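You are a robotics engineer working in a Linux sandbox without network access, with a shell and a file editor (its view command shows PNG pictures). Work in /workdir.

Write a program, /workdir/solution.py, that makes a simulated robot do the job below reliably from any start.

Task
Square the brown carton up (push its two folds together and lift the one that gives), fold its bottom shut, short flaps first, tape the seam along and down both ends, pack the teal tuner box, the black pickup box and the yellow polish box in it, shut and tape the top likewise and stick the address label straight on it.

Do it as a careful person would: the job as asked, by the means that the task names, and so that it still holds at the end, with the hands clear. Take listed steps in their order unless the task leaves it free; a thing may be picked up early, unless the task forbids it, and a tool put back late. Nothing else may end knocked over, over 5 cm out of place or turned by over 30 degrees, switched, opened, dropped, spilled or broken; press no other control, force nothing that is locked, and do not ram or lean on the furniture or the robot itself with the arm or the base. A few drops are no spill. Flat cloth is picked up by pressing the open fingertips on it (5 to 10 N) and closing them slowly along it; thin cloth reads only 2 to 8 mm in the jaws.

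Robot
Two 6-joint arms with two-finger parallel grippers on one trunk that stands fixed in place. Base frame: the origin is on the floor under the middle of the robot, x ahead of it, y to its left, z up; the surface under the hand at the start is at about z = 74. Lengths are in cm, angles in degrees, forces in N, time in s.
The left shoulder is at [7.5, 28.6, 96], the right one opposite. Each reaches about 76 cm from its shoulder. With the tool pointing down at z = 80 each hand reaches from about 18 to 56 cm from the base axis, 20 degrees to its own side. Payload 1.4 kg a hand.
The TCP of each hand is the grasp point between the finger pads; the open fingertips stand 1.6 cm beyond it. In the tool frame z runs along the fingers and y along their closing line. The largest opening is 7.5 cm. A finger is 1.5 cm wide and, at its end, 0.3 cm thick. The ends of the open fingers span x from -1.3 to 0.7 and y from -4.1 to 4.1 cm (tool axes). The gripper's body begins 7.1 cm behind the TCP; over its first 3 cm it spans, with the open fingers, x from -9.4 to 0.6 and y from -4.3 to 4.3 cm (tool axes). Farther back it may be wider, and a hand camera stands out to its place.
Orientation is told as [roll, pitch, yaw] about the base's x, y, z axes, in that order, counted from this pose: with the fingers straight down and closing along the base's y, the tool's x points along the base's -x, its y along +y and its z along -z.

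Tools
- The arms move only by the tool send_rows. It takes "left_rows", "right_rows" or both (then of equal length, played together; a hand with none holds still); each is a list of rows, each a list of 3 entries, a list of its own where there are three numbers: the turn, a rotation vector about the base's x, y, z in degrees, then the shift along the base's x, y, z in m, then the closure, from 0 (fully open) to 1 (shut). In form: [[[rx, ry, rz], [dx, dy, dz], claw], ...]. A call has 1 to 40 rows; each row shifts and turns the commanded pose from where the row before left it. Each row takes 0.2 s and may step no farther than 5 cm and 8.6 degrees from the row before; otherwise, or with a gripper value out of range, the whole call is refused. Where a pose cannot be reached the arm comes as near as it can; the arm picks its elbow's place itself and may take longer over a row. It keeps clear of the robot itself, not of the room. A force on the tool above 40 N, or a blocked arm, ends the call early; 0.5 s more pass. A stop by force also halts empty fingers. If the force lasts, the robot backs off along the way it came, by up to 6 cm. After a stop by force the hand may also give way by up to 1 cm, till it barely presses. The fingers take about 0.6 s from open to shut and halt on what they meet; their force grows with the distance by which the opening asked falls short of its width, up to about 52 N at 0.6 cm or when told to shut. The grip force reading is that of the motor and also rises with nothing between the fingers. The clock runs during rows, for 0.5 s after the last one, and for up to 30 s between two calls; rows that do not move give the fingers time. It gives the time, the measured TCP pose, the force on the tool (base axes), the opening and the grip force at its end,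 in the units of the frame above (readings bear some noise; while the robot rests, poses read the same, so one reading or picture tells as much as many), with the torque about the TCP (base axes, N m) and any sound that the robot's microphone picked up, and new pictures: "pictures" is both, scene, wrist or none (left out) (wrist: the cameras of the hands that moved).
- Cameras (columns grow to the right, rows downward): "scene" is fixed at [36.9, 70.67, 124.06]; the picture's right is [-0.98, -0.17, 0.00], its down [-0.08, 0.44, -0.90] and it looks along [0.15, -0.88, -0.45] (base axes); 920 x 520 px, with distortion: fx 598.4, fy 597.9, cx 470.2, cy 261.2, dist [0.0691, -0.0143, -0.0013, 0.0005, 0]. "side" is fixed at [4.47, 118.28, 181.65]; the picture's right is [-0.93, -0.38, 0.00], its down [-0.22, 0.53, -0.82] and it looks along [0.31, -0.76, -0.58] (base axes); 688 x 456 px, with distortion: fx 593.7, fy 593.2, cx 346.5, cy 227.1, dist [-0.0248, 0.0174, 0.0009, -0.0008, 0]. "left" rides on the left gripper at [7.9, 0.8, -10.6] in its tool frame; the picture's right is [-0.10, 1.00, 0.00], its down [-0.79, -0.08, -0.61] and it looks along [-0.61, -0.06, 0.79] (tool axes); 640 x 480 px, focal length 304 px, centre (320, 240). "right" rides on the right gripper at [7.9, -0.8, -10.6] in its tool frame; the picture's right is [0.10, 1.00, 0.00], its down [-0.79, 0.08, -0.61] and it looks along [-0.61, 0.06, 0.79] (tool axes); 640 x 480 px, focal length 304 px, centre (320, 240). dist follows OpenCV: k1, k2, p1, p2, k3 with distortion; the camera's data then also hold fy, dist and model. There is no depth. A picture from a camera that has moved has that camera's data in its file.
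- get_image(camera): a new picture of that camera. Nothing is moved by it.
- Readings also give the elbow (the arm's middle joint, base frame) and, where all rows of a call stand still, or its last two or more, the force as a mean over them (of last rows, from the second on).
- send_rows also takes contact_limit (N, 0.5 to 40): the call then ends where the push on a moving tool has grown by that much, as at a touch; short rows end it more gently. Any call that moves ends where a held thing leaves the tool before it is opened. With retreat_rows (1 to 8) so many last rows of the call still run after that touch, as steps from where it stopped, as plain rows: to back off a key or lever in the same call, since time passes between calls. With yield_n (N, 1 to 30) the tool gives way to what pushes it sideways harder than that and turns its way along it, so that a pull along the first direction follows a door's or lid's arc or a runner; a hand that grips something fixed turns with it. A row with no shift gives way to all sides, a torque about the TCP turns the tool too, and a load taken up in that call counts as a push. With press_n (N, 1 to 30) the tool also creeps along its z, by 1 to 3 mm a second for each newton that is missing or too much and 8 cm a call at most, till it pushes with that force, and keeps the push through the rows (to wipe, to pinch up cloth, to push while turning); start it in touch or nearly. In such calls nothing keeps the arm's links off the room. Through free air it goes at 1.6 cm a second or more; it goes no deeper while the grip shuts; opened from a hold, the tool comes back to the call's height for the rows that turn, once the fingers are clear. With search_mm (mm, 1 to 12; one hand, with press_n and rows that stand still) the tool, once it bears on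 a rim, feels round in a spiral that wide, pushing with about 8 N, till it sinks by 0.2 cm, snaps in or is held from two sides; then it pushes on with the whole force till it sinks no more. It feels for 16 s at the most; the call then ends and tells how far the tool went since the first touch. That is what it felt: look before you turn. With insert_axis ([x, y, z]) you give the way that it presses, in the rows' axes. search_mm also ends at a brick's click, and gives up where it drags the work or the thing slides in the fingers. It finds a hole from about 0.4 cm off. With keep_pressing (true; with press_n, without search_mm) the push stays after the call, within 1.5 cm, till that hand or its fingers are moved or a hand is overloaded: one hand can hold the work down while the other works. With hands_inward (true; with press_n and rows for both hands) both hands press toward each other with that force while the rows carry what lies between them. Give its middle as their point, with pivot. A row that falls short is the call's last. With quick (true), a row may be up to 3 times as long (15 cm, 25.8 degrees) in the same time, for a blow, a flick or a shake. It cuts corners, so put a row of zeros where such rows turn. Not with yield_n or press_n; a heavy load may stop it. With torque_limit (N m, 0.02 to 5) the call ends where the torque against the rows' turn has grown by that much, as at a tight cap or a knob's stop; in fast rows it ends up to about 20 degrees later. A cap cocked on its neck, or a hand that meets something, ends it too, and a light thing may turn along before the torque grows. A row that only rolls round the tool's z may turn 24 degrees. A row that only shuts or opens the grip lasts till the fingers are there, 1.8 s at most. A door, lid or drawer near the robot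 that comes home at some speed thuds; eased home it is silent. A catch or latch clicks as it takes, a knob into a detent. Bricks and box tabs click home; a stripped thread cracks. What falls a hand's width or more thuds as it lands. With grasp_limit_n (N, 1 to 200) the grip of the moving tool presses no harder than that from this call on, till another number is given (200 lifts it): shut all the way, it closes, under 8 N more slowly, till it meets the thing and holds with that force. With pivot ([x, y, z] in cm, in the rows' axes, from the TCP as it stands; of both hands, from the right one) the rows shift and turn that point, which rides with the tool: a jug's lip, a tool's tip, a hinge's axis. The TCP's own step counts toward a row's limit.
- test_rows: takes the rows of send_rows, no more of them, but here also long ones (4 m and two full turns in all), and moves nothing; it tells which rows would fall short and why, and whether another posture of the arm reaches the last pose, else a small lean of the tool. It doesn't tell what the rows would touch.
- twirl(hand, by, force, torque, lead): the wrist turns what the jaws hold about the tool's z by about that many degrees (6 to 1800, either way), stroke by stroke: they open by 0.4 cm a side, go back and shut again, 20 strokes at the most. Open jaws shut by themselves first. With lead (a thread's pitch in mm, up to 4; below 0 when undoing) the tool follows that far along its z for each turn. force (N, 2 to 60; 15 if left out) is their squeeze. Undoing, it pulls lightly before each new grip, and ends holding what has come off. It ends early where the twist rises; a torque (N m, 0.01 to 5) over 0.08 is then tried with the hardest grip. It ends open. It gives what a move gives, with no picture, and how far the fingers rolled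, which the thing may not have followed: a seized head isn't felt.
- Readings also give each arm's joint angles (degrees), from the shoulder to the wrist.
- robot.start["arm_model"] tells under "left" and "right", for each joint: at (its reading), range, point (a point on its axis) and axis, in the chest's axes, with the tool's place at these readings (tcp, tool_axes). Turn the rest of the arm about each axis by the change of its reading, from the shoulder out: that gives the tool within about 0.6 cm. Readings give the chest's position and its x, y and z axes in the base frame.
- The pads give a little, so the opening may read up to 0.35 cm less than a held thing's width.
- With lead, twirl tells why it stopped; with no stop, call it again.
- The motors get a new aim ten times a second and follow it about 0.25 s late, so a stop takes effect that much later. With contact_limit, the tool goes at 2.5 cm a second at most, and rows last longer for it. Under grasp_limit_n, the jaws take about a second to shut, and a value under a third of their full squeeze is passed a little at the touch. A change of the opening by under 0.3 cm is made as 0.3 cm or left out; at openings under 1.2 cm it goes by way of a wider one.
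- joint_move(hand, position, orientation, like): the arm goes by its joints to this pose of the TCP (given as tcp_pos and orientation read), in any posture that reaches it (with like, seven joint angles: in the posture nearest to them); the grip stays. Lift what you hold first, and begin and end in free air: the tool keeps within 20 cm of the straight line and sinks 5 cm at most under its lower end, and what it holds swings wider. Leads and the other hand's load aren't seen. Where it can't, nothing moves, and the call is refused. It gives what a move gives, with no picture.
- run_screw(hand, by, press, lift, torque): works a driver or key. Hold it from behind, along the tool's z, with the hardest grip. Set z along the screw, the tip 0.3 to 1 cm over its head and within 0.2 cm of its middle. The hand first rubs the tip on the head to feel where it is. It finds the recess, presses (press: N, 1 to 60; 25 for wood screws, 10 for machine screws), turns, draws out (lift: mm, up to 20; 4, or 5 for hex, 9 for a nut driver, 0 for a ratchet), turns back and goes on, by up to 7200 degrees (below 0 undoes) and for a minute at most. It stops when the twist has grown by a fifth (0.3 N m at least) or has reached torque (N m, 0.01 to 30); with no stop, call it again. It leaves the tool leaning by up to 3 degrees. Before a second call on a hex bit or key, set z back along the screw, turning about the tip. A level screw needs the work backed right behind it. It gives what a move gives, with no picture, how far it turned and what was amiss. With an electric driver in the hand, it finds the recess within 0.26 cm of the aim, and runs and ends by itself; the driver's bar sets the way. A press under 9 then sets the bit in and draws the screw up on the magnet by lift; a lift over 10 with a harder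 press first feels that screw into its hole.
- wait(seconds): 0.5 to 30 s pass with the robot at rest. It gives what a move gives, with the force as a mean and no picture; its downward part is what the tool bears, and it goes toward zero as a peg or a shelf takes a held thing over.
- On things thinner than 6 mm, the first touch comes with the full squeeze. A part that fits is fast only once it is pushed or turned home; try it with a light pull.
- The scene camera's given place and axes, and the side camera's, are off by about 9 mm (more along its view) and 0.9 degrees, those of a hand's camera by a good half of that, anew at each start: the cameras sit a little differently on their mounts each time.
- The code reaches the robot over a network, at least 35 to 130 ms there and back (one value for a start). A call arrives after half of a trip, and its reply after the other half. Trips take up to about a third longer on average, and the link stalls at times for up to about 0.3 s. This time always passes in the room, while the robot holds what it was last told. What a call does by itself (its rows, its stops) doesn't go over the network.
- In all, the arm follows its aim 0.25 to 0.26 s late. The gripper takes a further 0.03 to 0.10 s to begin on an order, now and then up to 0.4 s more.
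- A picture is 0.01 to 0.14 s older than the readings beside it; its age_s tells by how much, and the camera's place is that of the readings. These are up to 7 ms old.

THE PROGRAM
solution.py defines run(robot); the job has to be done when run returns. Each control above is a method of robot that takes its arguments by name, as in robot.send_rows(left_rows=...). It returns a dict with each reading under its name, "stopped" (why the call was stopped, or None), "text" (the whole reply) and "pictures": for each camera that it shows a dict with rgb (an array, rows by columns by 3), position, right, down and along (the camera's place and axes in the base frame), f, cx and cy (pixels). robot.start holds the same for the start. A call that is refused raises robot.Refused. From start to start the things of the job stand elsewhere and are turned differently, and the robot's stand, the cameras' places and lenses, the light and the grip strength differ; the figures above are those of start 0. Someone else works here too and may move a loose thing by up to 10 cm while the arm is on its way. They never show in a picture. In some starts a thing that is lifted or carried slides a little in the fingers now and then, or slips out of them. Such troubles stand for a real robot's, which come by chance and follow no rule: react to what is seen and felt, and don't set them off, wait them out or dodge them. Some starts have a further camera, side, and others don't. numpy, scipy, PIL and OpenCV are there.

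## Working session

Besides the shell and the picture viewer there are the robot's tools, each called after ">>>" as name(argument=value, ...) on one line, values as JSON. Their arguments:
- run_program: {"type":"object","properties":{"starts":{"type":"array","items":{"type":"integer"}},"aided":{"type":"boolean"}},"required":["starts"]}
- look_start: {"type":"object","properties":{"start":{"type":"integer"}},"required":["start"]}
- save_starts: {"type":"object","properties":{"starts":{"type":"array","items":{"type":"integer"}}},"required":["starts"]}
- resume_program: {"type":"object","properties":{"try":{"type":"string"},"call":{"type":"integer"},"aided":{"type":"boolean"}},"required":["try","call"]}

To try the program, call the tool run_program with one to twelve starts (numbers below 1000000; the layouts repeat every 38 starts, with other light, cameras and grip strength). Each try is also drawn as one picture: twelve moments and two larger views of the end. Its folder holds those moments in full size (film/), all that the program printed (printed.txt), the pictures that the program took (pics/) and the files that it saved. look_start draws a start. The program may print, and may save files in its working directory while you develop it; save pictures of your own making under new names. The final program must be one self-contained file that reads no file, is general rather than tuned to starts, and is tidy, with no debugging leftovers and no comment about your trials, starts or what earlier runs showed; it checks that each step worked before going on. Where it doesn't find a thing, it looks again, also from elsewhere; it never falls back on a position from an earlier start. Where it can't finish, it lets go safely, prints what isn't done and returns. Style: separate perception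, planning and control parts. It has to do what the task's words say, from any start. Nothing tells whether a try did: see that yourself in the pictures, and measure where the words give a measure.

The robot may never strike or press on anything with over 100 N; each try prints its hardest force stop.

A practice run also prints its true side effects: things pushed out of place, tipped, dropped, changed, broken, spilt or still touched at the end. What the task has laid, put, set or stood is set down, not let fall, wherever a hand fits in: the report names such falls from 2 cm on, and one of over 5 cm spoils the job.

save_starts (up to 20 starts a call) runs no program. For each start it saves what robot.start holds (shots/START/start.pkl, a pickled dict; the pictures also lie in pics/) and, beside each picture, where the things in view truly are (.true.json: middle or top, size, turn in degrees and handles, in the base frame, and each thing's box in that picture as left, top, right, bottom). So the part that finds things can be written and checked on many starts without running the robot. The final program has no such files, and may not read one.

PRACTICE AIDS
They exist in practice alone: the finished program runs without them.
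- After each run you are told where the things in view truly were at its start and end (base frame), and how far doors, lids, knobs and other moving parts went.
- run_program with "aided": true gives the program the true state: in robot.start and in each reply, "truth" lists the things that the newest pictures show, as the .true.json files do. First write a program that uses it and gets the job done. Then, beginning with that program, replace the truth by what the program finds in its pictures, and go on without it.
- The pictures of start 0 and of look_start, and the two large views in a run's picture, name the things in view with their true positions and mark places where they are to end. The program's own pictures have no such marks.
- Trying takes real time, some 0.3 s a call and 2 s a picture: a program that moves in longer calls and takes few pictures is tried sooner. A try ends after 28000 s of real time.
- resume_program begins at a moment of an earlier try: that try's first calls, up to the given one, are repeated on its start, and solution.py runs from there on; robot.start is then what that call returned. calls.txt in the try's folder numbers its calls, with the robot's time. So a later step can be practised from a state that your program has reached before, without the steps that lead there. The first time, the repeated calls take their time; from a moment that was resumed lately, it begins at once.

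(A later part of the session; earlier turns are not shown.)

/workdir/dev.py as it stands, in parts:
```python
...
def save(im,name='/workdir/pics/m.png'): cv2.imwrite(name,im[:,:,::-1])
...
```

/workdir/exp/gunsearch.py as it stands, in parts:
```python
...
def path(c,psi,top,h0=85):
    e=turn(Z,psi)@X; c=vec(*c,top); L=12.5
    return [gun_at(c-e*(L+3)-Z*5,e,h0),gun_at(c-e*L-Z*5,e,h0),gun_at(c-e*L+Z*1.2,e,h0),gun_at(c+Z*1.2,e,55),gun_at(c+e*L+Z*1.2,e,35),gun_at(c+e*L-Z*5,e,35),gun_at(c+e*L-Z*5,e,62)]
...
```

>>> run_program(starts=[162,163,164,165,166,167,168,169,170,171])

```text
start 162: the program ran to its end; ended at 790 s after 391 calls; force stops 0; side effects: none; picture: runs/104_start162/film.png
truly, at the start (base frame, cm): brown carton middle [48.4, 10.2, 74.2], turned -100.0 degrees; teal tuner box middle [37.6, -25.3, 76.0], turned 43.0 degrees; brown carton inside top [44.0, 11.0, 82.3], turned -100.0 degrees; black pickup box middle [33.7, -36.4, 75.7], turned 8.0 degrees; yellow polish box middle [50.8, -27.9, 75.7], turned 44.0 degrees; address label middle [63.8, -33.3, 81.5], turned -96.0 degrees; brown carton back bottom flap middle [36.6, -3.9, 75.1], turned to 0.0 degrees (shut 90.0, open 0.0); brown carton right bottom flap middle [36.4, -6.9, 74.5], turned to -0.0 degrees (shut 90.0, open 0.0); brown carton front bottom flap middle [39.4, 11.8, 74.2], turned to 0.0 degrees (shut 90.0, open 0.0); brown carton left bottom flap middle [40.3, 14.7, 74.8], turned to 0.0 degrees (shut 90.0, open 0.0); brown carton right wall middle [45.0, -8.5, 74.5], turned to 2.0 degrees (shut 90.0, open 0.0); brown carton back wall middle [45.6, -5.5, 75.1], turned to 178.0 degrees (shut 90.0, open 0.0); brown carton right top flap middle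 [53.6, -10.0, 74.5], turned to -0.0 degrees (shut 90.0, open 0.0); brown carton left wall middle [48.9, 13.2, 74.8], turned to 2.0 degrees (shut 90.0, open 0.0); brown carton back top flap middle [54.6, -7.1, 75.1], turned to 0.0 degrees (shut 90.0, open 0.0); brown carton front top flap middle [57.4, 8.6, 74.2], turned to 0.0 degrees (shut 90.0, open 0.0)
truly, at the end (base frame, cm): brown carton middle [48.1, -7.4, 79.2], turned -144.0 degrees; teal tuner box middle [44.3, 5.0, 76.7], turned 33.0 degrees; brown carton inside top [43.2, -0.8, 74.8], turned -144.0 degrees; black pickup box middle [48.3, -2.9, 76.4], turned 35.0 degrees; yellow polish box middle [48.4, -1.4, 79.9], turned 37.0 degrees; address label middle [41.1, 2.0, 84.5], turned -54.0 degrees; brown carton right top flap middle [37.4, -5.0, 83.9], turned to 89.8 degrees (shut 90.0, open 0.0); grey bar magnet middle [37.5, 48.5, 74.4], turned -90.0 degrees; brown carton right wall middle [34.1, -7.4, 79.2], turned to 89.6 degrees (shut 90.0, open 0.0); red tape gun middle [50.7, 33.5, 76.9], turned 5.0 degrees; grey bar magnet middle [42.5, 48.5, 74.4], turned -90.0 degrees; brown carton back wall middle [38.3, 5.8, 79.2], turned to 90.4 degrees (shut 90.0, open 0.0); brown carton back top flap middle [40.7, 2.5, 84.3], turned to 90.1 degrees (shut 90.0, open 0.0); brown carton front top flap middle [45.7, -4.1, 84.3], turned to 90.1 degrees (shut 90.0, open 0.0); wound coil middle [49.0, 48.0, 74.7], turned -90.0 degrees; brown carton left top flap middle [48.9, 3.4, 83.9], turned to 89.8 degrees (shut 90.0, open 0.0)
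truly, parts that move: brown carton back bottom flap turns from 90 (shut) to 0 (open) degrees: 0 at the start, -2.1 to 90.3 on the way, 90 at the end; brown carton right bottom flap turns from 90 (shut) to 0 (open) degrees: -0 at the start, -0.1 to 99.9 on the way, 89.7 at the end; brown carton front bottom flap turns from 90 (shut) to 0 (open) degrees: 0 at the start, -1.5 to 90.3 on the way, 90 at the end; brown carton left bottom flap turns from 90 (shut) to 0 (open) degrees: 0 at the start, 0 to 93.8 on the way, 89.7 at the end; brown carton right wall turns from 90 (shut) to 0 (open) degrees: 2 at the start, 2 to 135.1 on the way, 89.6 at the end; brown carton back wall turns from 90 (shut) to 0 (open) degrees: 178 at the start, 45 to 178 on the way, 90.4 at the end; brown carton right top flap turns from 90 (shut) to 0 (open) degrees: -0 at the start, -1.5 to 99.9 on the way, 89.8 at the end; brown carton left wall turns from 90 (shut) to 0 (open) degrees: 2 at the start, 2 to 135.1 on the way, 89.6 at the end
The carton is packed, taped and labelled.

start 163: the program ran to its end; ended at 777 s after 378 calls; force stops 0; side effects: none; picture: runs/104_start163/film.png
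truly, at the start (base frame, cm): brown carton middle [39.1, 7.6, 74.2], turned -68.0 degrees; teal tuner box middle [43.4, -28.3, 76.0], turned 80.0 degrees; brown carton inside top [35.0, 5.9, 82.3], turned -68.0 degrees; black pickup box middle [35.3, -32.7, 75.7], turned 93.0 degrees; yellow polish box middle [53.2, -33.6, 75.7], turned -57.0 degrees; address label middle [65.9, -29.4, 81.5], turned -107.0 degrees; brown carton left bottom flap middle [29.9, 7.1, 74.8], turned to 0.0 degrees (shut 90.0, open 0.0); brown carton front bottom flap middle [30.7, 4.2, 74.2], turned to 0.0 degrees (shut 90.0, open 0.0); brown carton left wall middle [38.0, 10.4, 74.8], turned to 2.0 degrees (shut 90.0, open 0.0); brown carton back bottom flap middle [36.6, -10.7, 75.1], turned to 0.0 degrees (shut 90.0, open 0.0); brown carton back wall middle [45.1, -7.3, 75.1], turned to 178.0 degrees (shut 90.0, open 0.0); brown carton left top flap middle [46.2, 13.6, 74.8], turned to 0.0 degrees (shut 90.0, open 0.0); brown carton front top flap middle [47.6, 11.0, 74.2], turned to 0.0 degrees (shut 90.0, open 0.0); brown carton back top flap middle [53.5, -3.9, 75.1], turned to 0.0 degrees (shut 90.0, open 0.0); red tape gun middle [47.6, 31.3, 76.9], turned 8.0 degrees; label feeder middle [68.4, -30.2, 77.7], turned -107.0 degrees
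truly, at the end (base frame, cm): brown carton middle [48.2, -7.5, 79.2], turned -144.0 degrees; teal tuner box middle [44.5, 4.6, 76.7], turned 34.0 degrees; brown carton inside top [43.4, -0.9, 74.8], turned -144.0 degrees; black pickup box middle [48.4, -2.7, 76.4], turned -145.0 degrees; yellow polish box middle [48.4, -1.2, 79.9], turned 36.0 degrees; address label middle [41.5, 1.6, 84.5], turned -55.0 degrees; red tape gun middle [47.7, 31.2, 76.9], turned 8.0 degrees; grey bar magnet middle [37.5, 48.5, 74.4], turned -90.0 degrees; brown carton right top flap middle [37.5, -5.0, 83.9], turned to 89.9 degrees (shut 90.0, open 0.0); brown carton right wall middle [34.2, -7.4, 79.2], turned to 89.1 degrees (shut 90.0, open 0.0); grey bar magnet middle [42.5, 48.5, 74.4], turned -90.0 degrees; brown carton back wall middle [38.5, 5.7, 79.2], turned to 90.9 degrees (shut 90.0, open 0.0); brown carton back top flap middle [40.8, 2.3, 84.3], turned to 90.2 degrees (shut 90.0, open 0.0); brown carton front top flap middle [45.8, -4.2, 84.3], turned to 90.2 degrees (shut 90.0, open 0.0); wound coil middle [49.0, 48.0, 74.7], turned -90.0 degrees; brown carton left top flap middle [49.1, 3.2, 83.9], turned to 89.9 degrees (shut 90.0, open 0.0)
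truly, parts that move: brown carton left bottom flap turns from 90 (shut) to 0 (open) degrees: 0 at the start, 0 to 93.7 on the way, 89.7 at the end; brown carton front bottom flap turns from 90 (shut) to 0 (open) degrees: 0 at the start, -1.4 to 90.3 on the way, 90 at the end; brown carton left wall turns from 90 (shut) to 0 (open) degrees: 2 at the start, 2 to 135.1 on the way, 89.1 at the end; brown carton back bottom flap turns from 90 (shut) to 0 (open) degrees: 0 at the start, -2.1 to 90.3 on the way, 90 at the end; brown carton back wall turns from 90 (shut) to 0 (open) degrees: 178 at the start, 45 to 178 on the way, 90.9 at the end; brown carton left top flap turns from 90 (shut) to 0 (open) degrees: 0 at the start, 0 to 95.1 on the way, 89.9 at the end; brown carton front top flap turns from 90 (shut) to 0 (open) degrees: 0 at the start, -0.3 to 90.3 on the way, 90.2 at the end; brown carton back top flap turns from 90 (shut) to 0 (open) degrees: 0 at the start, -2.3 to 90.3 on the way, 90.2 at the end
The carton is packed, taped and labelled.

start 164: the program ran to its end; ended at 814 s after 393 calls; force stops 0; side effects: none; picture: runs/104_start164/film.png
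truly, at the start (base frame, cm): brown carton middle [45.4, -0.2, 74.2], turned -87.0 degrees; teal tuner box middle [57.8, -46.6, 76.0], turned -178.0 degrees; brown carton inside top [40.9, -0.4, 82.3], turned -87.0 degrees; black pickup box middle [42.4, -40.5, 75.7], turned 118.0 degrees; yellow polish box middle [58.1, -34.6, 75.7], turned -145.0 degrees; address label middle [69.9, -43.3, 81.5], turned -78.0 degrees; brown carton left bottom flap middle [36.5, 2.4, 74.8], turned to 0.0 degrees (shut 90.0, open 0.0); brown carton front bottom flap middle [36.3, -0.6, 74.2], turned to 0.0 degrees (shut 90.0, open 0.0); brown carton left wall middle [45.2, 2.8, 74.8], turned to 2.0 degrees (shut 90.0, open 0.0); brown carton right bottom flap middle [37.5, -19.6, 74.5], turned to -0.0 degrees (shut 90.0, open 0.0); brown carton back bottom flap middle [37.0, -16.6, 75.1], turned to 0.0 degrees (shut 90.0, open 0.0); brown carton back wall middle [46.1, -16.2, 75.1], turned to 178.0 degrees (shut 90.0, open 0.0); brown carton left top flap middle [54.0, 3.2, 74.8], turned to 0.0 degrees (shut 90.0, open 0.0); brown carton front top flap middle [54.5, 0.2, 74.2], turned to 0.0 degrees (shut 90.0, open 0.0); brown carton back top flap middle [55.2, -15.7, 75.1], turned to 0.0 degrees (shut 90.0, open 0.0); red tape gun middle [52.3, 21.6, 76.9], turned 3.0 degrees
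truly, at the end (base frame, cm): brown carton middle [48.1, -7.4, 79.2], turned -143.0 degrees; teal tuner box middle [44.4, 4.7, 76.7], turned -146.0 degrees; brown carton inside top [43.2, -0.8, 74.8], turned -143.0 degrees; black pickup box middle [48.0, -3.0, 76.4], turned -143.0 degrees; yellow polish box middle [48.0, -1.6, 80.0], turned -141.0 degrees; address label middle [41.0, 1.5, 84.5], turned -54.0 degrees; grey bar magnet middle [42.5, 38.5, 74.4], turned -90.0 degrees; brown carton right top flap middle [37.4, -5.1, 83.9], turned to 89.9 degrees (shut 90.0, open 0.0); grey bar magnet middle [47.5, 38.5, 74.4], turned -90.0 degrees; brown carton right wall middle [34.2, -7.5, 79.2], turned to 89.4 degrees (shut 90.0, open 0.0); brown carton back wall middle [38.2, 5.7, 79.2], turned to 90.6 degrees (shut 90.0, open 0.0); brown carton back top flap middle [40.6, 2.4, 84.3], turned to 90.1 degrees (shut 90.0, open 0.0); brown carton front top flap middle [45.7, -4.1, 84.3], turned to 90.2 degrees (shut 90.0, open 0.0); red tape gun middle [52.2, 21.8, 76.9], turned 3.0 degrees; green pickup base middle [41.3, 54.5, 76.2], turned -90.0 degrees; wound coil middle [54.0, 38.0, 74.7], turned -90.0 degrees
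truly, parts that move: brown carton left bottom flap turns from 90 (shut) to 0 (open) degrees: 0 at the start, 0 to 93.5 on the way, 89.7 at the end; brown carton front bottom flap turns from 90 (shut) to 0 (open) degrees: 0 at the start, -1.4 to 90.3 on the way, 90 at the end; brown carton left wall turns from 90 (shut) to 0 (open) degrees: 2 at the start, 2 to 135.1 on the way, 89.4 at the end; brown carton right bottom flap turns from 90 (shut) to 0 (open) degrees: -0 at the start, -0 to 102.6 on the way, 89.9 at the end; brown carton back bottom flap turns from 90 (shut) to 0 (open) degrees: 0 at the start, -2.1 to 90.3 on the way, 90 at the end; brown carton back wall turns from 90 (shut) to 0 (open) degrees: 178 at the start, 45 to 178 on the way, 90.6 at the end; brown carton left top flap turns from 90 (shut) to 0 (open) degrees: 0 at the start, 0 to 93.8 on the way, 89.9 at the end; brown carton front top flap turns from 90 (shut) to 0 (open) degrees: 0 at the start, -0.2 to 90.3 on the way, 90.2 at the end
The carton is packed, taped and labelled.

start 165: the program ran to its end; ended at 974 s after 474 calls; force stops 0; side effects: none; picture: runs/104_start165/film.png
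truly, at the start (base frame, cm): brown carton middle [49.2, 13.2, 74.2], turned -100.0 degrees; teal tuner box middle [46.9, -23.0, 76.0], turned -95.0 degrees; brown carton inside top [44.8, 14.0, 82.3], turned -100.0 degrees; black pickup box middle [37.5, -27.0, 75.7], turned -99.0 degrees; yellow polish box middle [48.4, -35.0, 75.7], turned -10.0 degrees; address label middle [63.8, -28.3, 81.5], turned -100.0 degrees; brown carton front bottom flap middle [40.2, 14.8, 74.2], turned to 0.0 degrees (shut 90.0, open 0.0); brown carton left bottom flap middle [41.1, 17.7, 74.8], turned to 0.0 degrees (shut 90.0, open 0.0); brown carton back bottom flap middle [37.4, -1.0, 75.1], turned to 0.0 degrees (shut 90.0, open 0.0); brown carton right bottom flap middle [37.3, -4.0, 74.5], turned to -0.0 degrees (shut 90.0, open 0.0); brown carton left wall middle [49.7, 16.2, 74.8], turned to 2.0 degrees (shut 90.0, open 0.0); brown carton back wall middle [46.4, -2.6, 75.1], turned to 178.0 degrees (shut 90.0, open 0.0); brown carton right wall middle [45.9, -5.5, 74.5], turned to 2.0 degrees (shut 90.0, open 0.0); brown carton left top flap middle [58.3, 14.7, 74.8], turned to 0.0 degrees (shut 90.0, open 0.0); brown carton front top flap middle [58.2, 11.6, 74.2], turned to 0.0 degrees (shut 90.0, open 0.0); brown carton back top flap middle [55.4, -4.1, 75.1], turned to 0.0 degrees (shut 90.0, open 0.0)
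truly, at the end (base frame, cm): brown carton middle [48.4, -7.3, 79.2], turned -144.0 degrees; teal tuner box middle [44.7, 5.6, 76.7], turned -144.0 degrees; brown carton inside top [43.7, -0.7, 74.8], turned -144.0 degrees; black pickup box middle [48.5, -1.9, 76.4], turned -142.0 degrees; yellow polish box middle [48.7, -1.0, 79.9], turned 38.0 degrees; address label middle [41.6, 1.5, 84.5], turned -55.0 degrees; red tape gun middle [48.1, 33.4, 76.9], turned -2.0 degrees; grey bar magnet middle [37.5, 48.5, 74.4], turned -90.0 degrees; brown carton right top flap middle [37.8, -4.8, 83.9], turned to 89.9 degrees (shut 90.0, open 0.0); brown carton right wall middle [34.5, -7.3, 79.2], turned to 89.1 degrees (shut 90.0, open 0.0); grey bar magnet middle [42.5, 48.5, 74.4], turned -90.0 degrees; brown carton back wall middle [38.7, 5.8, 79.2], turned to 90.9 degrees (shut 90.0, open 0.0); brown carton back top flap middle [41.0, 2.6, 84.3], turned to 90.1 degrees (shut 90.0, open 0.0); brown carton front top flap middle [46.1, -4.0, 84.3], turned to 90.2 degrees (shut 90.0, open 0.0); wound coil middle [49.0, 48.0, 74.7], turned -90.0 degrees; brown carton left top flap middle [49.3, 3.4, 83.9], turned to 89.9 degrees (shut 90.0, open 0.0)
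truly, parts that move: brown carton front bottom flap turns from 90 (shut) to 0 (open) degrees: 0 at the start, -1.5 to 90.3 on the way, 90 at the end; brown carton left bottom flap turns from 90 (shut) to 0 (open) degrees: 0 at the start, 0 to 94.2 on the way, 89.7 at the end; brown carton back bottom flap turns from 90 (shut) to 0 (open) degrees: 0 at the start, -2.1 to 90.3 on the way, 90 at the end; brown carton right bottom flap turns from 90 (shut) to 0 (open) degrees: -0 at the start, -0 to 98.5 on the way, 89.7 at the end; brown carton left wall turns from 90 (shut) to 0 (open) degrees: 2 at the start, 2 to 135.1 on the way, 89.1 at the end; brown carton back wall turns from 90 (shut) to 0 (open) degrees: 178 at the start, 45 to 178 on the way, 90.9 at the end; brown carton right wall turns from 90 (shut) to 0 (open) degrees: 2 at the start, 2 to 135.1 on the way, 89.1 at the end; brown carton left top flap turns from 90 (shut) to 0 (open) degrees: 0 at the start, 0 to 94.1 on the way, 89.9 at the end
Beginning a step again: its fold does not give.
The carton is packed, taped and labelled.

start 166: the program ran to its end; ended at 847 s after 390 calls; force stops 0; side effects: none; picture: runs/104_start166/film.png
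truly, at the start (base frame, cm): brown carton middle [47.8, 10.9, 74.2], turned -115.0 degrees; teal tuner box middle [43.5, -26.5, 76.0], turned -91.0 degrees; brown carton inside top [43.8, 12.8, 82.3], turned -115.0 degrees; black pickup box middle [33.6, -26.1, 75.7], turned -97.0 degrees; yellow polish box middle [52.6, -26.4, 75.7], turned 72.0 degrees; address label middle [63.3, -31.3, 81.5], turned -107.0 degrees; brown carton back bottom flap middle [32.7, 0.3, 75.1], turned to 0.0 degrees (shut 90.0, open 0.0); brown carton right bottom flap middle [31.8, -2.6, 74.5], turned to -0.0 degrees (shut 90.0, open 0.0); brown carton back wall middle [41.0, -3.6, 75.1], turned to 178.0 degrees (shut 90.0, open 0.0); brown carton front bottom flap middle [39.5, 14.8, 74.2], turned to 0.0 degrees (shut 90.0, open 0.0); brown carton right wall middle [39.7, -6.3, 74.5], turned to 2.0 degrees (shut 90.0, open 0.0); brown carton left bottom flap middle [41.2, 17.3, 74.8], turned to 0.0 degrees (shut 90.0, open 0.0); brown carton right top flap middle [47.6, -10.1, 74.5], turned to -0.0 degrees (shut 90.0, open 0.0); brown carton left wall middle [49.1, 13.6, 74.8], turned to 2.0 degrees (shut 90.0, open 0.0); brown carton back top flap middle [49.2, -7.5, 75.1], turned to 0.0 degrees (shut 90.0, open 0.0); brown carton front top flap middle [56.1, 7.0, 74.2], turned to 0.0 degrees (shut 90.0, open 0.0)
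truly, at the end (base frame, cm): brown carton middle [47.8, -7.3, 79.2], turned -146.0 degrees; teal tuner box middle [44.5, 5.1, 76.7], turned -149.0 degrees; brown carton inside top [43.2, -0.5, 74.8], turned -146.0 degrees; black pickup box middle [47.8, -2.5, 76.4], turned -147.0 degrees; yellow polish box middle [48.4, -1.2, 79.9], turned 35.0 degrees; address label middle [41.3, 2.1, 84.5], turned -56.0 degrees; red tape gun middle [47.4, 33.2, 76.9], turned -2.0 degrees; grey bar magnet middle [37.5, 48.5, 74.4], turned -90.0 degrees; brown carton right top flap middle [37.2, -4.6, 83.9], turned to 89.9 degrees (shut 90.0, open 0.0); brown carton right wall middle [33.9, -6.9, 79.2], turned to 89.5 degrees (shut 90.0, open 0.0); grey bar magnet middle [42.5, 48.5, 74.4], turned -90.0 degrees; brown carton back wall middle [38.4, 6.1, 79.2], turned to 90.5 degrees (shut 90.0, open 0.0); brown carton back top flap middle [40.7, 2.8, 84.3], turned to 90.1 degrees (shut 90.0, open 0.0); brown carton front top flap middle [45.5, -3.9, 84.3], turned to 90.2 degrees (shut 90.0, open 0.0); wound coil middle [49.0, 48.0, 74.7], turned -90.0 degrees; brown carton left top flap middle [49.0, 3.4, 83.9], turned to 89.9 degrees (shut 90.0, open 0.0)
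truly, parts that move: brown carton back bottom flap turns from 90 (shut) to 0 (open) degrees: 0 at the start, -2.1 to 90.3 on the way, 90 at the end; brown carton right bottom flap turns from 90 (shut) to 0 (open) degrees: -0 at the start, -0 to 101.2 on the way, 89.7 at the end; brown carton back wall turns from 90 (shut) to 0 (open) degrees: 178 at the start, 45 to 178 on the way, 90.5 at the end; brown carton front bottom flap turns from 90 (shut) to 0 (open) degrees: 0 at the start, -1.5 to 90.3 on the way, 90 at the end; brown carton right wall turns from 90 (shut) to 0 (open) degrees: 2 at the start, 2 to 135.1 on the way, 89.5 at the end; brown carton left bottom flap turns from 90 (shut) to 0 (open) degrees: 0 at the start, 0 to 95.8 on the way, 89.7 at the end; brown carton right top flap turns from 90 (shut) to 0 (open) degrees: -0 at the start, -0.6 to 99.6 on the way, 89.9 at the end; brown carton left wall turns from 90 (shut) to 0 (open) degrees: 2 at the start, 2 to 135.1 on the way, 89.5 at the end
The carton is packed, taped and labelled.

start 167: the program ran to its end; ended at 795 s after 376 calls; force stops 0; side effects: none; picture: runs/104_start167/film.png
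truly, at the start (base frame, cm): brown carton middle [46.5, 10.5, 74.2], turned -90.0 degrees; teal tuner box middle [43.0, -27.0, 76.0], turned -90.0 degrees; brown carton inside top [42.0, 10.5, 82.3], turned -90.0 degrees; black pickup box middle [31.9, -25.3, 75.7], turned -70.0 degrees; yellow polish box middle [50.3, -24.7, 75.7], turned 83.0 degrees; address label middle [63.5, -28.0, 81.5], turned -90.0 degrees; brown carton right bottom flap middle [37.8, -8.5, 74.5], turned to -0.0 degrees (shut 90.0, open 0.0); brown carton front bottom flap middle [37.4, 10.5, 74.2], turned to 0.0 degrees (shut 90.0, open 0.0); brown carton left bottom flap middle [37.8, 13.5, 74.8], turned to 0.0 degrees (shut 90.0, open 0.0); brown carton back bottom flap middle [37.4, -5.5, 75.1], turned to 0.0 degrees (shut 90.0, open 0.0); brown carton back wall middle [46.5, -5.5, 75.1], turned to 178.0 degrees (shut 90.0, open 0.0); brown carton left wall middle [46.5, 13.5, 74.8], turned to 2.0 degrees (shut 90.0, open 0.0); brown carton back top flap middle [55.6, -5.5, 75.1], turned to 0.0 degrees (shut 90.0, open 0.0); brown carton left top flap middle [55.2, 13.5, 74.8], turned to 0.0 degrees (shut 90.0, open 0.0); brown carton front top flap middle [55.6, 10.5, 74.2], turned to 0.0 degrees (shut 90.0, open 0.0); label feeder middle [66.1, -28.0, 77.7], turned -90.0 degrees
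truly, at the end (base frame, cm): brown carton middle [48.1, -7.7, 79.2], turned -145.0 degrees; teal tuner box middle [43.0, 3.4, 76.7], turned -145.0 degrees; brown carton inside top [43.3, -1.0, 74.8], turned -145.0 degrees; black pickup box middle [48.2, -3.3, 76.4], turned -146.0 degrees; yellow polish box middle [48.2, -1.9, 80.0], turned 37.0 degrees; address label middle [41.2, 1.7, 84.5], turned -55.0 degrees; red tape gun middle [49.0, 32.2, 76.9], turned 5.0 degrees; brown carton right top flap middle [37.5, -5.2, 83.9], turned to 89.9 degrees (shut 90.0, open 0.0); grey bar magnet middle [37.5, 48.5, 74.4], turned -90.0 degrees; brown carton right wall middle [34.2, -7.5, 79.2], turned to 89.7 degrees (shut 90.0, open 0.0); grey bar magnet middle [42.5, 48.5, 74.4], turned -90.0 degrees; brown carton back wall middle [38.5, 5.6, 79.2], turned to 90.3 degrees (shut 90.0, open 0.0); brown carton back top flap middle [40.9, 2.3, 84.3], turned to 90.1 degrees (shut 90.0, open 0.0); brown carton front top flap middle [45.7, -4.4, 84.3], turned to 90.2 degrees (shut 90.0, open 0.0); wound coil middle [49.0, 48.0, 74.7], turned -90.0 degrees; brown carton left top flap middle [49.1, 3.1, 83.9], turned to 89.9 degrees (shut 90.0, open 0.0)
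truly, parts that move: brown carton right bottom flap turns from 90 (shut) to 0 (open) degrees: -0 at the start, -0 to 102.6 on the way, 89.9 at the end; brown carton front bottom flap turns from 90 (shut) to 0 (open) degrees: 0 at the start, -1.4 to 90.3 on the way, 90 at the end; brown carton left bottom flap turns from 90 (shut) to 0 (open) degrees: 0 at the start, 0 to 93 on the way, 89.7 at the end; brown carton back bottom flap turns from 90 (shut) to 0 (open) degrees: 0 at the start, -2.1 to 90.3 on the way, 90 at the end; brown carton back wall turns from 90 (shut) to 0 (open) degrees: 178 at the start, 45 to 178 on the way, 90.3 at the end; brown carton left wall turns from 90 (shut) to 0 (open) degrees: 2 at the start, 2 to 135.1 on the way, 89.7 at the end; brown carton back top flap turns from 90 (shut) to 0 (open) degrees: 0 at the start, -3.1 to 90.3 on the way, 90.1 at the end; brown carton left top flap turns from 90 (shut) to 0 (open) degrees: 0 at the start, 0 to 95.3 on the way, 89.9 at the end
The carton is packed, taped and labelled.

start 168: the program ran to its end; ended at 807 s after 376 calls; force stops 0; side effects: none; picture: runs/104_start168/film.png
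truly, at the start (base frame, cm): brown carton middle [46.0, 3.7, 74.2], turned -88.0 degrees; teal tuner box middle [37.8, -32.1, 76.0], turned -91.0 degrees; brown carton inside top [41.6, 3.6, 82.3], turned -88.0 degrees; black pickup box middle [30.1, -34.4, 75.7], turned -82.0 degrees; yellow polish box middle [47.2, -32.1, 75.7], turned 19.0 degrees; address label middle [60.5, -32.8, 81.5], turned -85.0 degrees; brown carton right bottom flap middle [37.8, -15.6, 74.5], turned to -0.0 degrees (shut 90.0, open 0.0); brown carton left bottom flap middle [37.2, 6.4, 74.8], turned to 0.0 degrees (shut 90.0, open 0.0); brown carton back bottom flap middle [37.4, -12.6, 75.1], turned to 0.0 degrees (shut 90.0, open 0.0); brown carton front bottom flap middle [36.9, 3.4, 74.2], turned to 0.0 degrees (shut 90.0, open 0.0); brown carton right wall middle [46.6, -15.3, 74.5], turned to 2.0 degrees (shut 90.0, open 0.0); brown carton back wall middle [46.5, -12.3, 75.1], turned to 178.0 degrees (shut 90.0, open 0.0); brown carton left wall middle [45.9, 6.7, 74.8], turned to 2.0 degrees (shut 90.0, open 0.0); brown carton back top flap middle [55.6, -12.0, 75.1], turned to 0.0 degrees (shut 90.0, open 0.0); label feeder middle [63.1, -32.6, 77.7], turned -85.0 degrees; brown carton left top flap middle [54.7, 7.0, 74.8], turned to 0.0 degrees (shut 90.0, open 0.0)
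truly, at the end (base frame, cm): brown carton middle [47.8, -6.8, 79.2], turned -146.0 degrees; teal tuner box middle [44.5, 5.6, 76.7], turned -149.0 degrees; brown carton inside top [43.2, 0.0, 74.8], turned -146.0 degrees; black pickup box middle [48.3, -2.3, 76.4], turned 34.0 degrees; yellow polish box middle [48.3, -0.6, 79.9], turned 34.0 degrees; address label middle [41.1, 2.6, 84.5], turned -56.0 degrees; grey bar magnet middle [32.5, 43.5, 74.4], turned -90.0 degrees; red tape gun middle [44.1, 27.1, 76.9], turned -2.0 degrees; grey bar magnet middle [37.5, 43.5, 74.4], turned -90.0 degrees; wound coil middle [44.0, 43.0, 74.7], turned -90.0 degrees; brown carton right top flap middle [37.2, -4.0, 83.9], turned to 89.7 degrees (shut 90.0, open 0.0); brown carton right wall middle [33.9, -6.3, 79.2], turned to 89.5 degrees (shut 90.0, open 0.0); brown carton back wall middle [38.5, 6.7, 79.2], turned to 90.5 degrees (shut 90.0, open 0.0); brown carton back top flap middle [40.8, 3.3, 84.3], turned to 90.0 degrees (shut 90.0, open 0.0); wound coil middle [50.0, 43.0, 74.7], turned -90.0 degrees; brown carton front top flap middle [45.5, -3.4, 84.3], turned to 90.0 degrees (shut 90.0, open 0.0)
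truly, parts that move: brown carton right bottom flap turns from 90 (shut) to 0 (open) degrees: -0 at the start, -0 to 104.1 on the way, 89.9 at the end; brown carton left bottom flap turns from 90 (shut) to 0 (open) degrees: 0 at the start, 0 to 94 on the way, 89.7 at the end; brown carton back bottom flap turns from 90 (shut) to 0 (open) degrees: 0 at the start, -2.2 to 90.3 on the way, 90 at the end; brown carton front bottom flap turns from 90 (shut) to 0 (open) degrees: 0 at the start, -1.5 to 90.3 on the way, 90 at the end; brown carton right wall turns from 90 (shut) to 0 (open) degrees: 2 at the start, 2 to 135.1 on the way, 89.5 at the end; brown carton back wall turns from 90 (shut) to 0 (open) degrees: 178 at the start, 45 to 178 on the way, 90.5 at the end; brown carton left wall turns from 90 (shut) to 0 (open) degrees: 2 at the start, 2 to 135.1 on the way, 89.5 at the end; brown carton back top flap turns from 90 (shut) to 0 (open) degrees: 0 at the start, -3.8 to 90.3 on the way, 90 at the end
The carton is packed, taped and labelled.

start 169: the program ran to its end; ended at 847 s after 412 calls; force stops 0; side effects: none; picture: runs/104_start169/film.png
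truly, at the start (base frame, cm): brown carton middle [45.4, 8.8, 74.2], turned -93.0 degrees; teal tuner box middle [42.3, -26.4, 76.0], turned -96.0 degrees; brown carton inside top [41.0, 9.0, 82.3], turned -93.0 degrees; black pickup box middle [33.4, -27.1, 75.7], turned -94.0 degrees; yellow polish box middle [50.6, -24.1, 75.7], turned 71.0 degrees; address label middle [62.6, -31.7, 81.5], turned -121.0 degrees; brown carton front bottom flap middle [36.3, 9.2, 74.2], turned to 0.0 degrees (shut 90.0, open 0.0); brown carton left bottom flap middle [36.8, 12.2, 74.8], turned to 0.0 degrees (shut 90.0, open 0.0); brown carton back bottom flap middle [35.5, -6.8, 75.1], turned to 0.0 degrees (shut 90.0, open 0.0); brown carton right bottom flap middle [35.8, -9.8, 74.5], turned to -0.0 degrees (shut 90.0, open 0.0); brown carton left wall middle [45.6, 11.8, 74.8], turned to 2.0 degrees (shut 90.0, open 0.0); brown carton back wall middle [44.7, -7.2, 75.1], turned to 178.0 degrees (shut 90.0, open 0.0); brown carton right wall middle [44.5, -10.2, 74.5], turned to 2.0 degrees (shut 90.0, open 0.0); brown carton left top flap middle [54.3, 11.4, 74.8], turned to 0.0 degrees (shut 90.0, open 0.0); brown carton front top flap middle [54.5, 8.3, 74.2], turned to 0.0 degrees (shut 90.0, open 0.0); brown carton back top flap middle [53.8, -7.6, 75.1], turned to 0.0 degrees (shut 90.0, open 0.0)
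truly, at the end (base frame, cm): brown carton middle [48.3, -3.4, 79.2], turned -144.0 degrees; teal tuner box middle [44.4, 8.8, 76.7], turned -146.0 degrees; brown carton inside top [43.6, 3.3, 74.8], turned -144.0 degrees; black pickup box middle [48.7, 1.2, 76.4], turned -144.0 degrees; yellow polish box middle [48.6, 2.9, 79.9], turned 36.0 degrees; address label middle [42.2, 5.7, 84.5], turned -55.0 degrees; grey bar magnet middle [37.5, 48.5, 74.4], turned -90.0 degrees; red tape gun middle [49.0, 32.0, 76.9], turned 3.0 degrees; brown carton back top flap middle [41.0, 6.5, 84.3], turned to 90.1 degrees (shut 90.0, open 0.0); brown carton back wall middle [38.6, 9.8, 79.2], turned to 91.0 degrees (shut 90.0, open 0.0); grey bar magnet middle [42.5, 48.5, 74.4], turned -90.0 degrees; brown carton right top flap middle [37.6, -0.9, 83.9], turned to 89.9 degrees (shut 90.0, open 0.0); brown carton right wall middle [34.4, -3.3, 79.2], turned to 89.0 degrees (shut 90.0, open 0.0); brown carton left top flap middle [49.3, 7.3, 83.9], turned to 89.9 degrees (shut 90.0, open 0.0); wound coil middle [49.0, 48.0, 74.7], turned -90.0 degrees; brown carton front top flap middle [46.0, -0.1, 84.3], turned to 90.2 degrees (shut 90.0, open 0.0)
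truly, parts that move: brown carton front bottom flap turns from 90 (shut) to 0 (open) degrees: 0 at the start, -1.4 to 90.3 on the way, 90 at the end; brown carton left bottom flap turns from 90 (shut) to 0 (open) degrees: 0 at the start, 0 to 94.6 on the way, 89.7 at the end; brown carton back bottom flap turns from 90 (shut) to 0 (open) degrees: 0 at the start, -2.1 to 90.3 on the way, 90 at the end; brown carton right bottom flap turns from 90 (shut) to 0 (open) degrees: -0 at the start, -0 to 104.4 on the way, 89.9 at the end; brown carton left wall turns from 90 (shut) to 0 (open) degrees: 2 at the start, 2 to 135.1 on the way, 89 at the end; brown carton back wall turns from 90 (shut) to 0 (open) degrees: 178 at the start, 45 to 178 on the way, 91 at the end; brown carton right wall turns from 90 (shut) to 0 (open) degrees: 2 at the start, 2 to 135.1 on the way, 89 at the end; brown carton left top flap turns from 90 (shut) to 0 (open) degrees: 0 at the start, 0 to 93.7 on the way, 89.9 at the end
The carton is packed, taped and labelled.

start 170: the program ran to its end; ended at 813 s after 397 calls; force stops 0; side effects: none; picture: runs/104_start170/film.png
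truly, at the start (base frame, cm): brown carton middle [43.9, 8.7, 74.2], turned -72.0 degrees; teal tuner box middle [43.2, -27.0, 76.0], turned -94.0 degrees; brown carton inside top [39.7, 7.3, 82.3], turned -72.0 degrees; black pickup box middle [35.0, -25.7, 75.7], turned -84.0 degrees; yellow polish box middle [54.4, -28.3, 75.7], turned -88.0 degrees; address label middle [63.6, -29.9, 81.5], turned -65.0 degrees; brown carton left bottom flap middle [34.6, 8.8, 74.8], turned to 0.0 degrees (shut 90.0, open 0.0); brown carton front bottom flap middle [35.2, 5.8, 74.2], turned to 0.0 degrees (shut 90.0, open 0.0); brown carton back bottom flap middle [40.2, -9.3, 75.1], turned to 0.0 degrees (shut 90.0, open 0.0); brown carton left wall middle [42.9, 11.6, 74.8], turned to 2.0 degrees (shut 90.0, open 0.0); brown carton back wall middle [48.9, -6.5, 75.1], turned to 178.0 degrees (shut 90.0, open 0.0); label feeder middle [65.9, -28.8, 77.7], turned -65.0 degrees; brown carton left top flap middle [51.2, 14.3, 74.8], turned to 0.0 degrees (shut 90.0, open 0.0); brown carton front top flap middle [52.6, 11.6, 74.2], turned to 0.0 degrees (shut 90.0, open 0.0); brown carton back top flap middle [57.6, -3.6, 75.1], turned to 0.0 degrees (shut 90.0, open 0.0)
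truly, at the end (base frame, cm): brown carton middle [48.2, -7.7, 79.2], turned -145.0 degrees; teal tuner box middle [44.7, 4.9, 76.7], turned -149.0 degrees; brown carton inside top [43.5, -1.1, 74.8], turned -145.0 degrees; black pickup box middle [48.4, -2.9, 76.4], turned -145.0 degrees; address label middle [45.4, -3.9, 84.5], turned -54.0 degrees; brown carton right top flap middle [37.6, -5.2, 83.9], turned to 89.9 degrees (shut 90.0, open 0.0); grey bar magnet middle [37.5, 48.5, 74.4], turned -90.0 degrees; brown carton right wall middle [34.3, -7.6, 79.2], turned to 89.4 degrees (shut 90.0, open 0.0); grey bar magnet middle [42.5, 48.5, 74.4], turned -90.0 degrees; brown carton back wall middle [38.6, 5.5, 79.2], turned to 90.6 degrees (shut 90.0, open 0.0); brown carton back top flap middle [41.0, 2.2, 84.3], turned to 90.1 degrees (shut 90.0, open 0.0); red tape gun middle [53.1, 34.9, 76.9], turned -1.0 degrees; brown carton front top flap middle [45.9, -4.4, 84.3], turned to 90.2 degrees (shut 90.0, open 0.0); wound coil middle [49.0, 48.0, 74.7], turned -90.0 degrees; brown carton left top flap middle [49.3, 3.0, 83.9], turned to 89.9 degrees (shut 90.0, open 0.0); wound coil middle [55.0, 48.0, 74.7], turned -90.0 degrees
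truly, parts that move: brown carton left bottom flap turns from 90 (shut) to 0 (open) degrees: 0 at the start, 0 to 93.4 on the way, 89.7 at the end; brown carton front bottom flap turns from 90 (shut) to 0 (open) degrees: 0 at the start, -1.5 to 90.3 on the way, 90 at the end; brown carton back bottom flap turns from 90 (shut) to 0 (open) degrees: 0 at the start, -2.1 to 90.3 on the way, 90 at the end; brown carton left wall turns from 90 (shut) to 0 (open) degrees: 2 at the start, 2 to 135.1 on the way, 89.4 at the end; brown carton back wall turns from 90 (shut) to 0 (open) degrees: 178 at the start, 45 to 178 on the way, 90.6 at the end; brown carton left top flap turns from 90 (shut) to 0 (open) degrees: 0 at the start, 0 to 93.1 on the way, 89.9 at the end; brown carton front top flap turns from 90 (shut) to 0 (open) degrees: 0 at the start, 0 to 90.3 on the way, 90.2 at the end; brown carton back top flap turns from 90 (shut) to 0 (open) degrees: 0 at the start, -2.6 to 90.3 on the way, 90.1 at the end
The carton is packed, taped and labelled.

start 171: the program ran to its end; ended at 823 s after 396 calls; force stops 0; side effects: none; picture: runs/104_start171/film.png
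truly, at the start (base frame, cm): brown carton middle [50.8, 11.4, 74.2], turned -106.0 degrees; teal tuner box middle [54.9, -35.5, 76.0], turned 139.0 degrees; brown carton inside top [46.6, 12.6, 82.3], turned -106.0 degrees; black pickup box middle [36.6, -35.5, 75.7], turned -158.0 degrees; yellow polish box middle [45.1, -22.0, 75.7], turned 125.0 degrees; address label middle [67.5, -28.7, 81.5], turned -100.0 degrees; brown carton right bottom flap middle [37.1, -4.4, 74.5], turned to -0.0 degrees (shut 90.0, open 0.0); brown carton right wall middle [45.5, -6.9, 74.5], turned to 2.0 degrees (shut 90.0, open 0.0); brown carton back bottom flap middle [37.6, -1.4, 75.1], turned to 0.0 degrees (shut 90.0, open 0.0); brown carton back wall middle [46.3, -4.0, 75.1], turned to 178.0 degrees (shut 90.0, open 0.0); brown carton right top flap middle [53.8, -9.3, 74.5], turned to -0.0 degrees (shut 90.0, open 0.0); brown carton front bottom flap middle [42.1, 14.0, 74.2], turned to 0.0 degrees (shut 90.0, open 0.0); brown carton left bottom flap middle [43.3, 16.7, 74.8], turned to 0.0 degrees (shut 90.0, open 0.0); brown carton back top flap middle [55.1, -6.5, 75.1], turned to 0.0 degrees (shut 90.0, open 0.0); brown carton left wall middle [51.7, 14.3, 74.8], turned to 2.0 degrees (shut 90.0, open 0.0); label feeder middle [70.1, -29.2, 77.7], turned -100.0 degrees
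truly, at the end (base frame, cm): brown carton middle [48.4, -7.0, 79.2], turned -144.0 degrees; teal tuner box middle [44.5, 5.4, 76.7], turned -147.0 degrees; brown carton inside top [43.6, -0.4, 74.8], turned -144.0 degrees; black pickup box middle [48.0, -2.2, 76.4], turned -143.0 degrees; yellow polish box middle [46.2, -2.4, 79.8], turned 37.0 degrees; address label middle [41.5, 2.0, 84.5], turned -55.0 degrees; red tape gun middle [44.9, 34.5, 76.9], turned 3.0 degrees; brown carton right top flap middle [37.7, -4.7, 83.9], turned to 89.9 degrees (shut 90.0, open 0.0); grey bar magnet middle [37.5, 48.5, 74.4], turned -90.0 degrees; brown carton right wall middle [34.4, -7.1, 79.2], turned to 89.1 degrees (shut 90.0, open 0.0); grey bar magnet middle [42.5, 48.5, 74.4], turned -90.0 degrees; brown carton back wall middle [38.5, 6.0, 79.2], turned to 90.9 degrees (shut 90.0, open 0.0); brown carton back top flap middle [40.9, 2.8, 84.3], turned to 90.1 degrees (shut 90.0, open 0.0); brown carton front top flap middle [46.0, -3.8, 84.3], turned to 90.2 degrees (shut 90.0, open 0.0); wound coil middle [49.0, 48.0, 74.7], turned -90.0 degrees; brown carton left top flap middle [49.2, 3.7, 83.9], turned to 89.9 degrees (shut 90.0, open 0.0)
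truly, parts that move: brown carton right bottom flap turns from 90 (shut) to 0 (open) degrees: -0 at the start, -0 to 99.6 on the way, 89.7 at the end; brown carton right wall turns from 90 (shut) to 0 (open) degrees: 2 at the start, 2 to 135.1 on the way, 89.1 at the end; brown carton back bottom flap turns from 90 (shut) to 0 (open) degrees: 0 at the start, -2.2 to 90.3 on the way, 90 at the end; brown carton back wall turns from 90 (shut) to 0 (open) degrees: 178 at the start, 45 to 178 on the way, 90.9 at the end; brown carton right top flap turns from 90 (shut) to 0 (open) degrees: -0 at the start, -0.2 to 96.7 on the way, 89.9 at the end; brown carton front bottom flap turns from 90 (shut) to 0 (open) degrees: 0 at the start, -1.5 to 90.3 on the way, 90 at the end; brown carton left bottom flap turns from 90 (shut) to 0 (open) degrees: 0 at the start, 0 to 93.6 on the way, 89.7 at the end; brown carton back top flap turns from 90 (shut) to 0 (open) degrees: 0 at the start, -2.5 to 90.3 on the way, 90.1 at the end
The carton is packed, taped and labelled.
```

```bash
cd /workdir
cat > keyviews.py <<'EOF'
import sys, glob, os, numpy as np, cv2
from PIL import Image, ImageDraw
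run=sys.argv[1]; starts=[int(a) for a in sys.argv[2:]]
def frac(f):
    h=cv2.cvtColor(cv2.imread(f),cv2.COLOR_BGR2HSV)
    return (((h[...,0]<8)|(h[...,0]>170))&(h[...,1]>110)&(h[...,2]>70))[:130,:400].mean()
rows=[]
for s in starts:
    fs=sorted(glob.glob(f'runs/{run}_start{s}/pics/*_left.png')+glob.glob(f'runs/{run}_start{s}/pics/*_right.png'))
    gun=[i for i,f in enumerate(fs) if 'left' in f and i>35 and frac(f)>0.2]
    lasts=[i for k,i in enumerate(gun) if k+1==len(gun) or gun[k+1]-i>12]
    try:
        pick=[next(j for j in range(i+1,len(fs)) if 'right' in fs[j]) for i in lasts[:2]]
        first2=[i for i in gun if i>lasts[0]][0]
        pick.insert(1,[j for j in range(lasts[0],first2) if 'right' in fs[j]][-3])
    except Exception: pick=[]
    rows.append([(s,fs[j]) for j in pick]+[(s,sorted(glob.glob(f'runs/{run}_start{s}/film/*.png'))[-1])])
W,H=250,156
M=Image.new('RGB',(W*8,H*((len(rows)+1)//2)))
for r,row in enumerate(rows):
    for c,(s,f) in enumerate(row):
        im=Image.open(f).convert('RGB').crop((130,100,570,375) if 'film' in f else (110,0,510,250)).resize((W,H)); ImageDraw.Draw(im).text((3,3),f'{s} '+os.path.basename(f)[:-4],fill='cyan'); M.paste(im,(W*(c+4*(r%2)),H*(r//2)))
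M.save(f'pics/key{starts[0]}.png')
EOF
python3 keyviews.py 104 162 163 164 165 166 167 168 169 170 171
```

```text
(no output)
```

View /workdir/pics/key162.png

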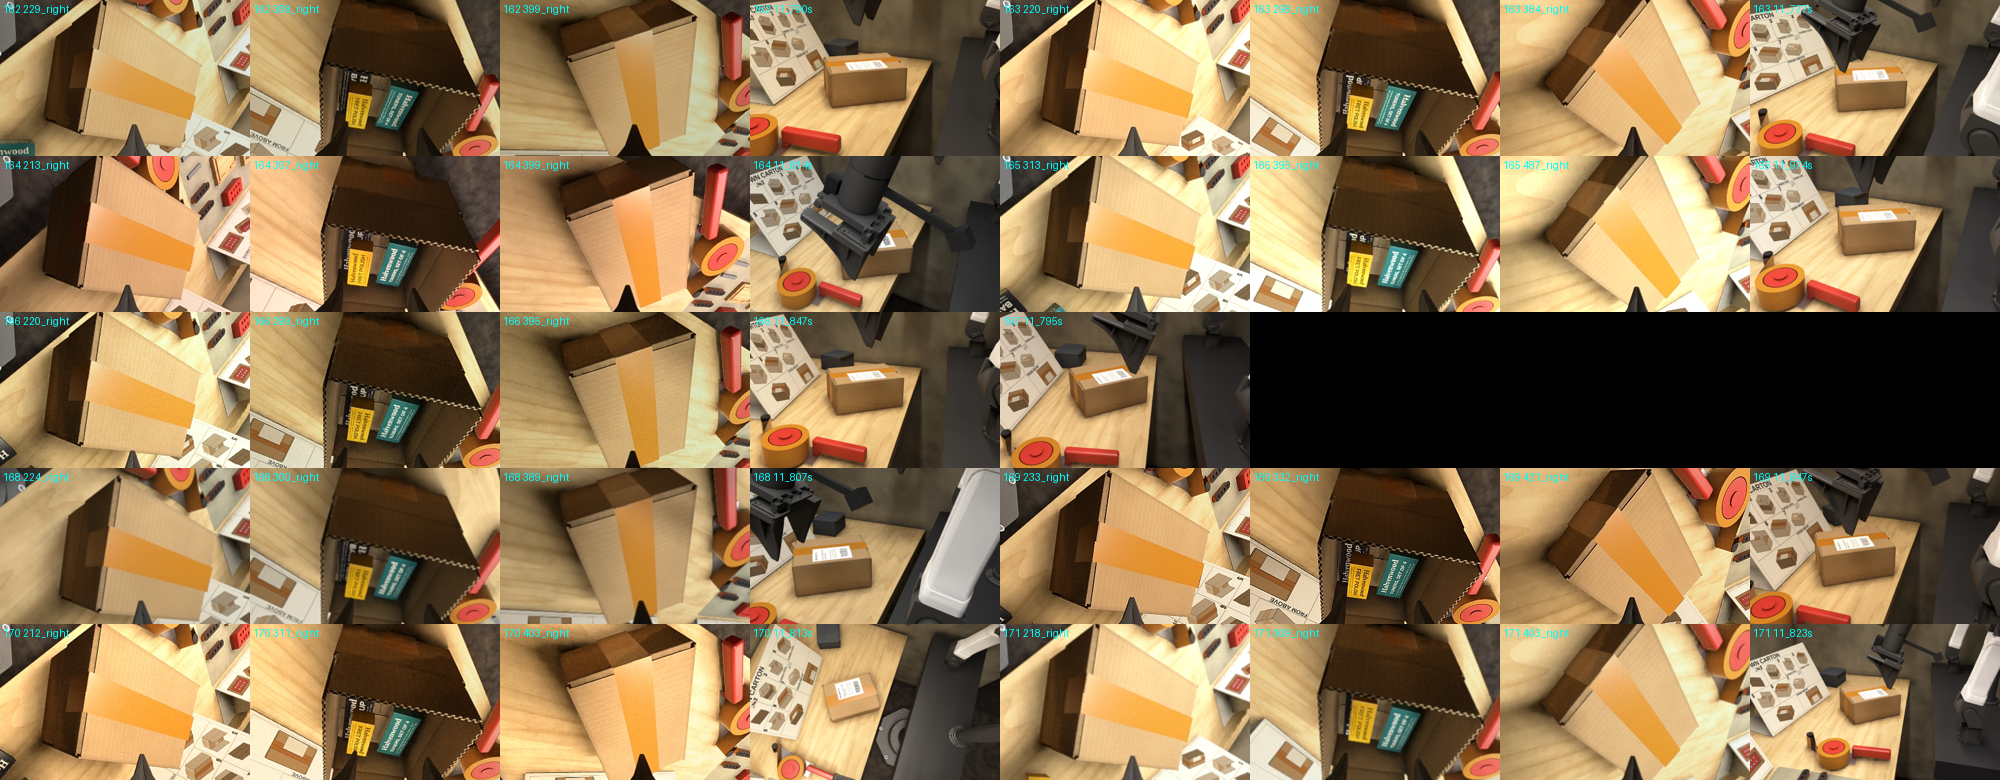

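```bash
cd /workdir && python3 - <<'EOF'
from PIL import Image, ImageDraw
import glob, os
fs=[f for f in sorted(glob.glob('runs/104_start167/pics/*_right.png')) if int(os.path.basename(f)[:3])>190]
M=Image.new('RGB',(220*7,140*((len(fs)+6)//7)))
for i,f in enumerate(fs):
    im=Image.open(f).convert('RGB').crop((110,0,510,250)).resize((220,140)); ImageDraw.Draw(im).text((3,3),os.path.basename(f)[:-4],fill='cyan'); M.paste(im,(220*(i%7),140*(i//7)))
M.save('pics/own167.png')
EOF
```

```text
(no output)
```

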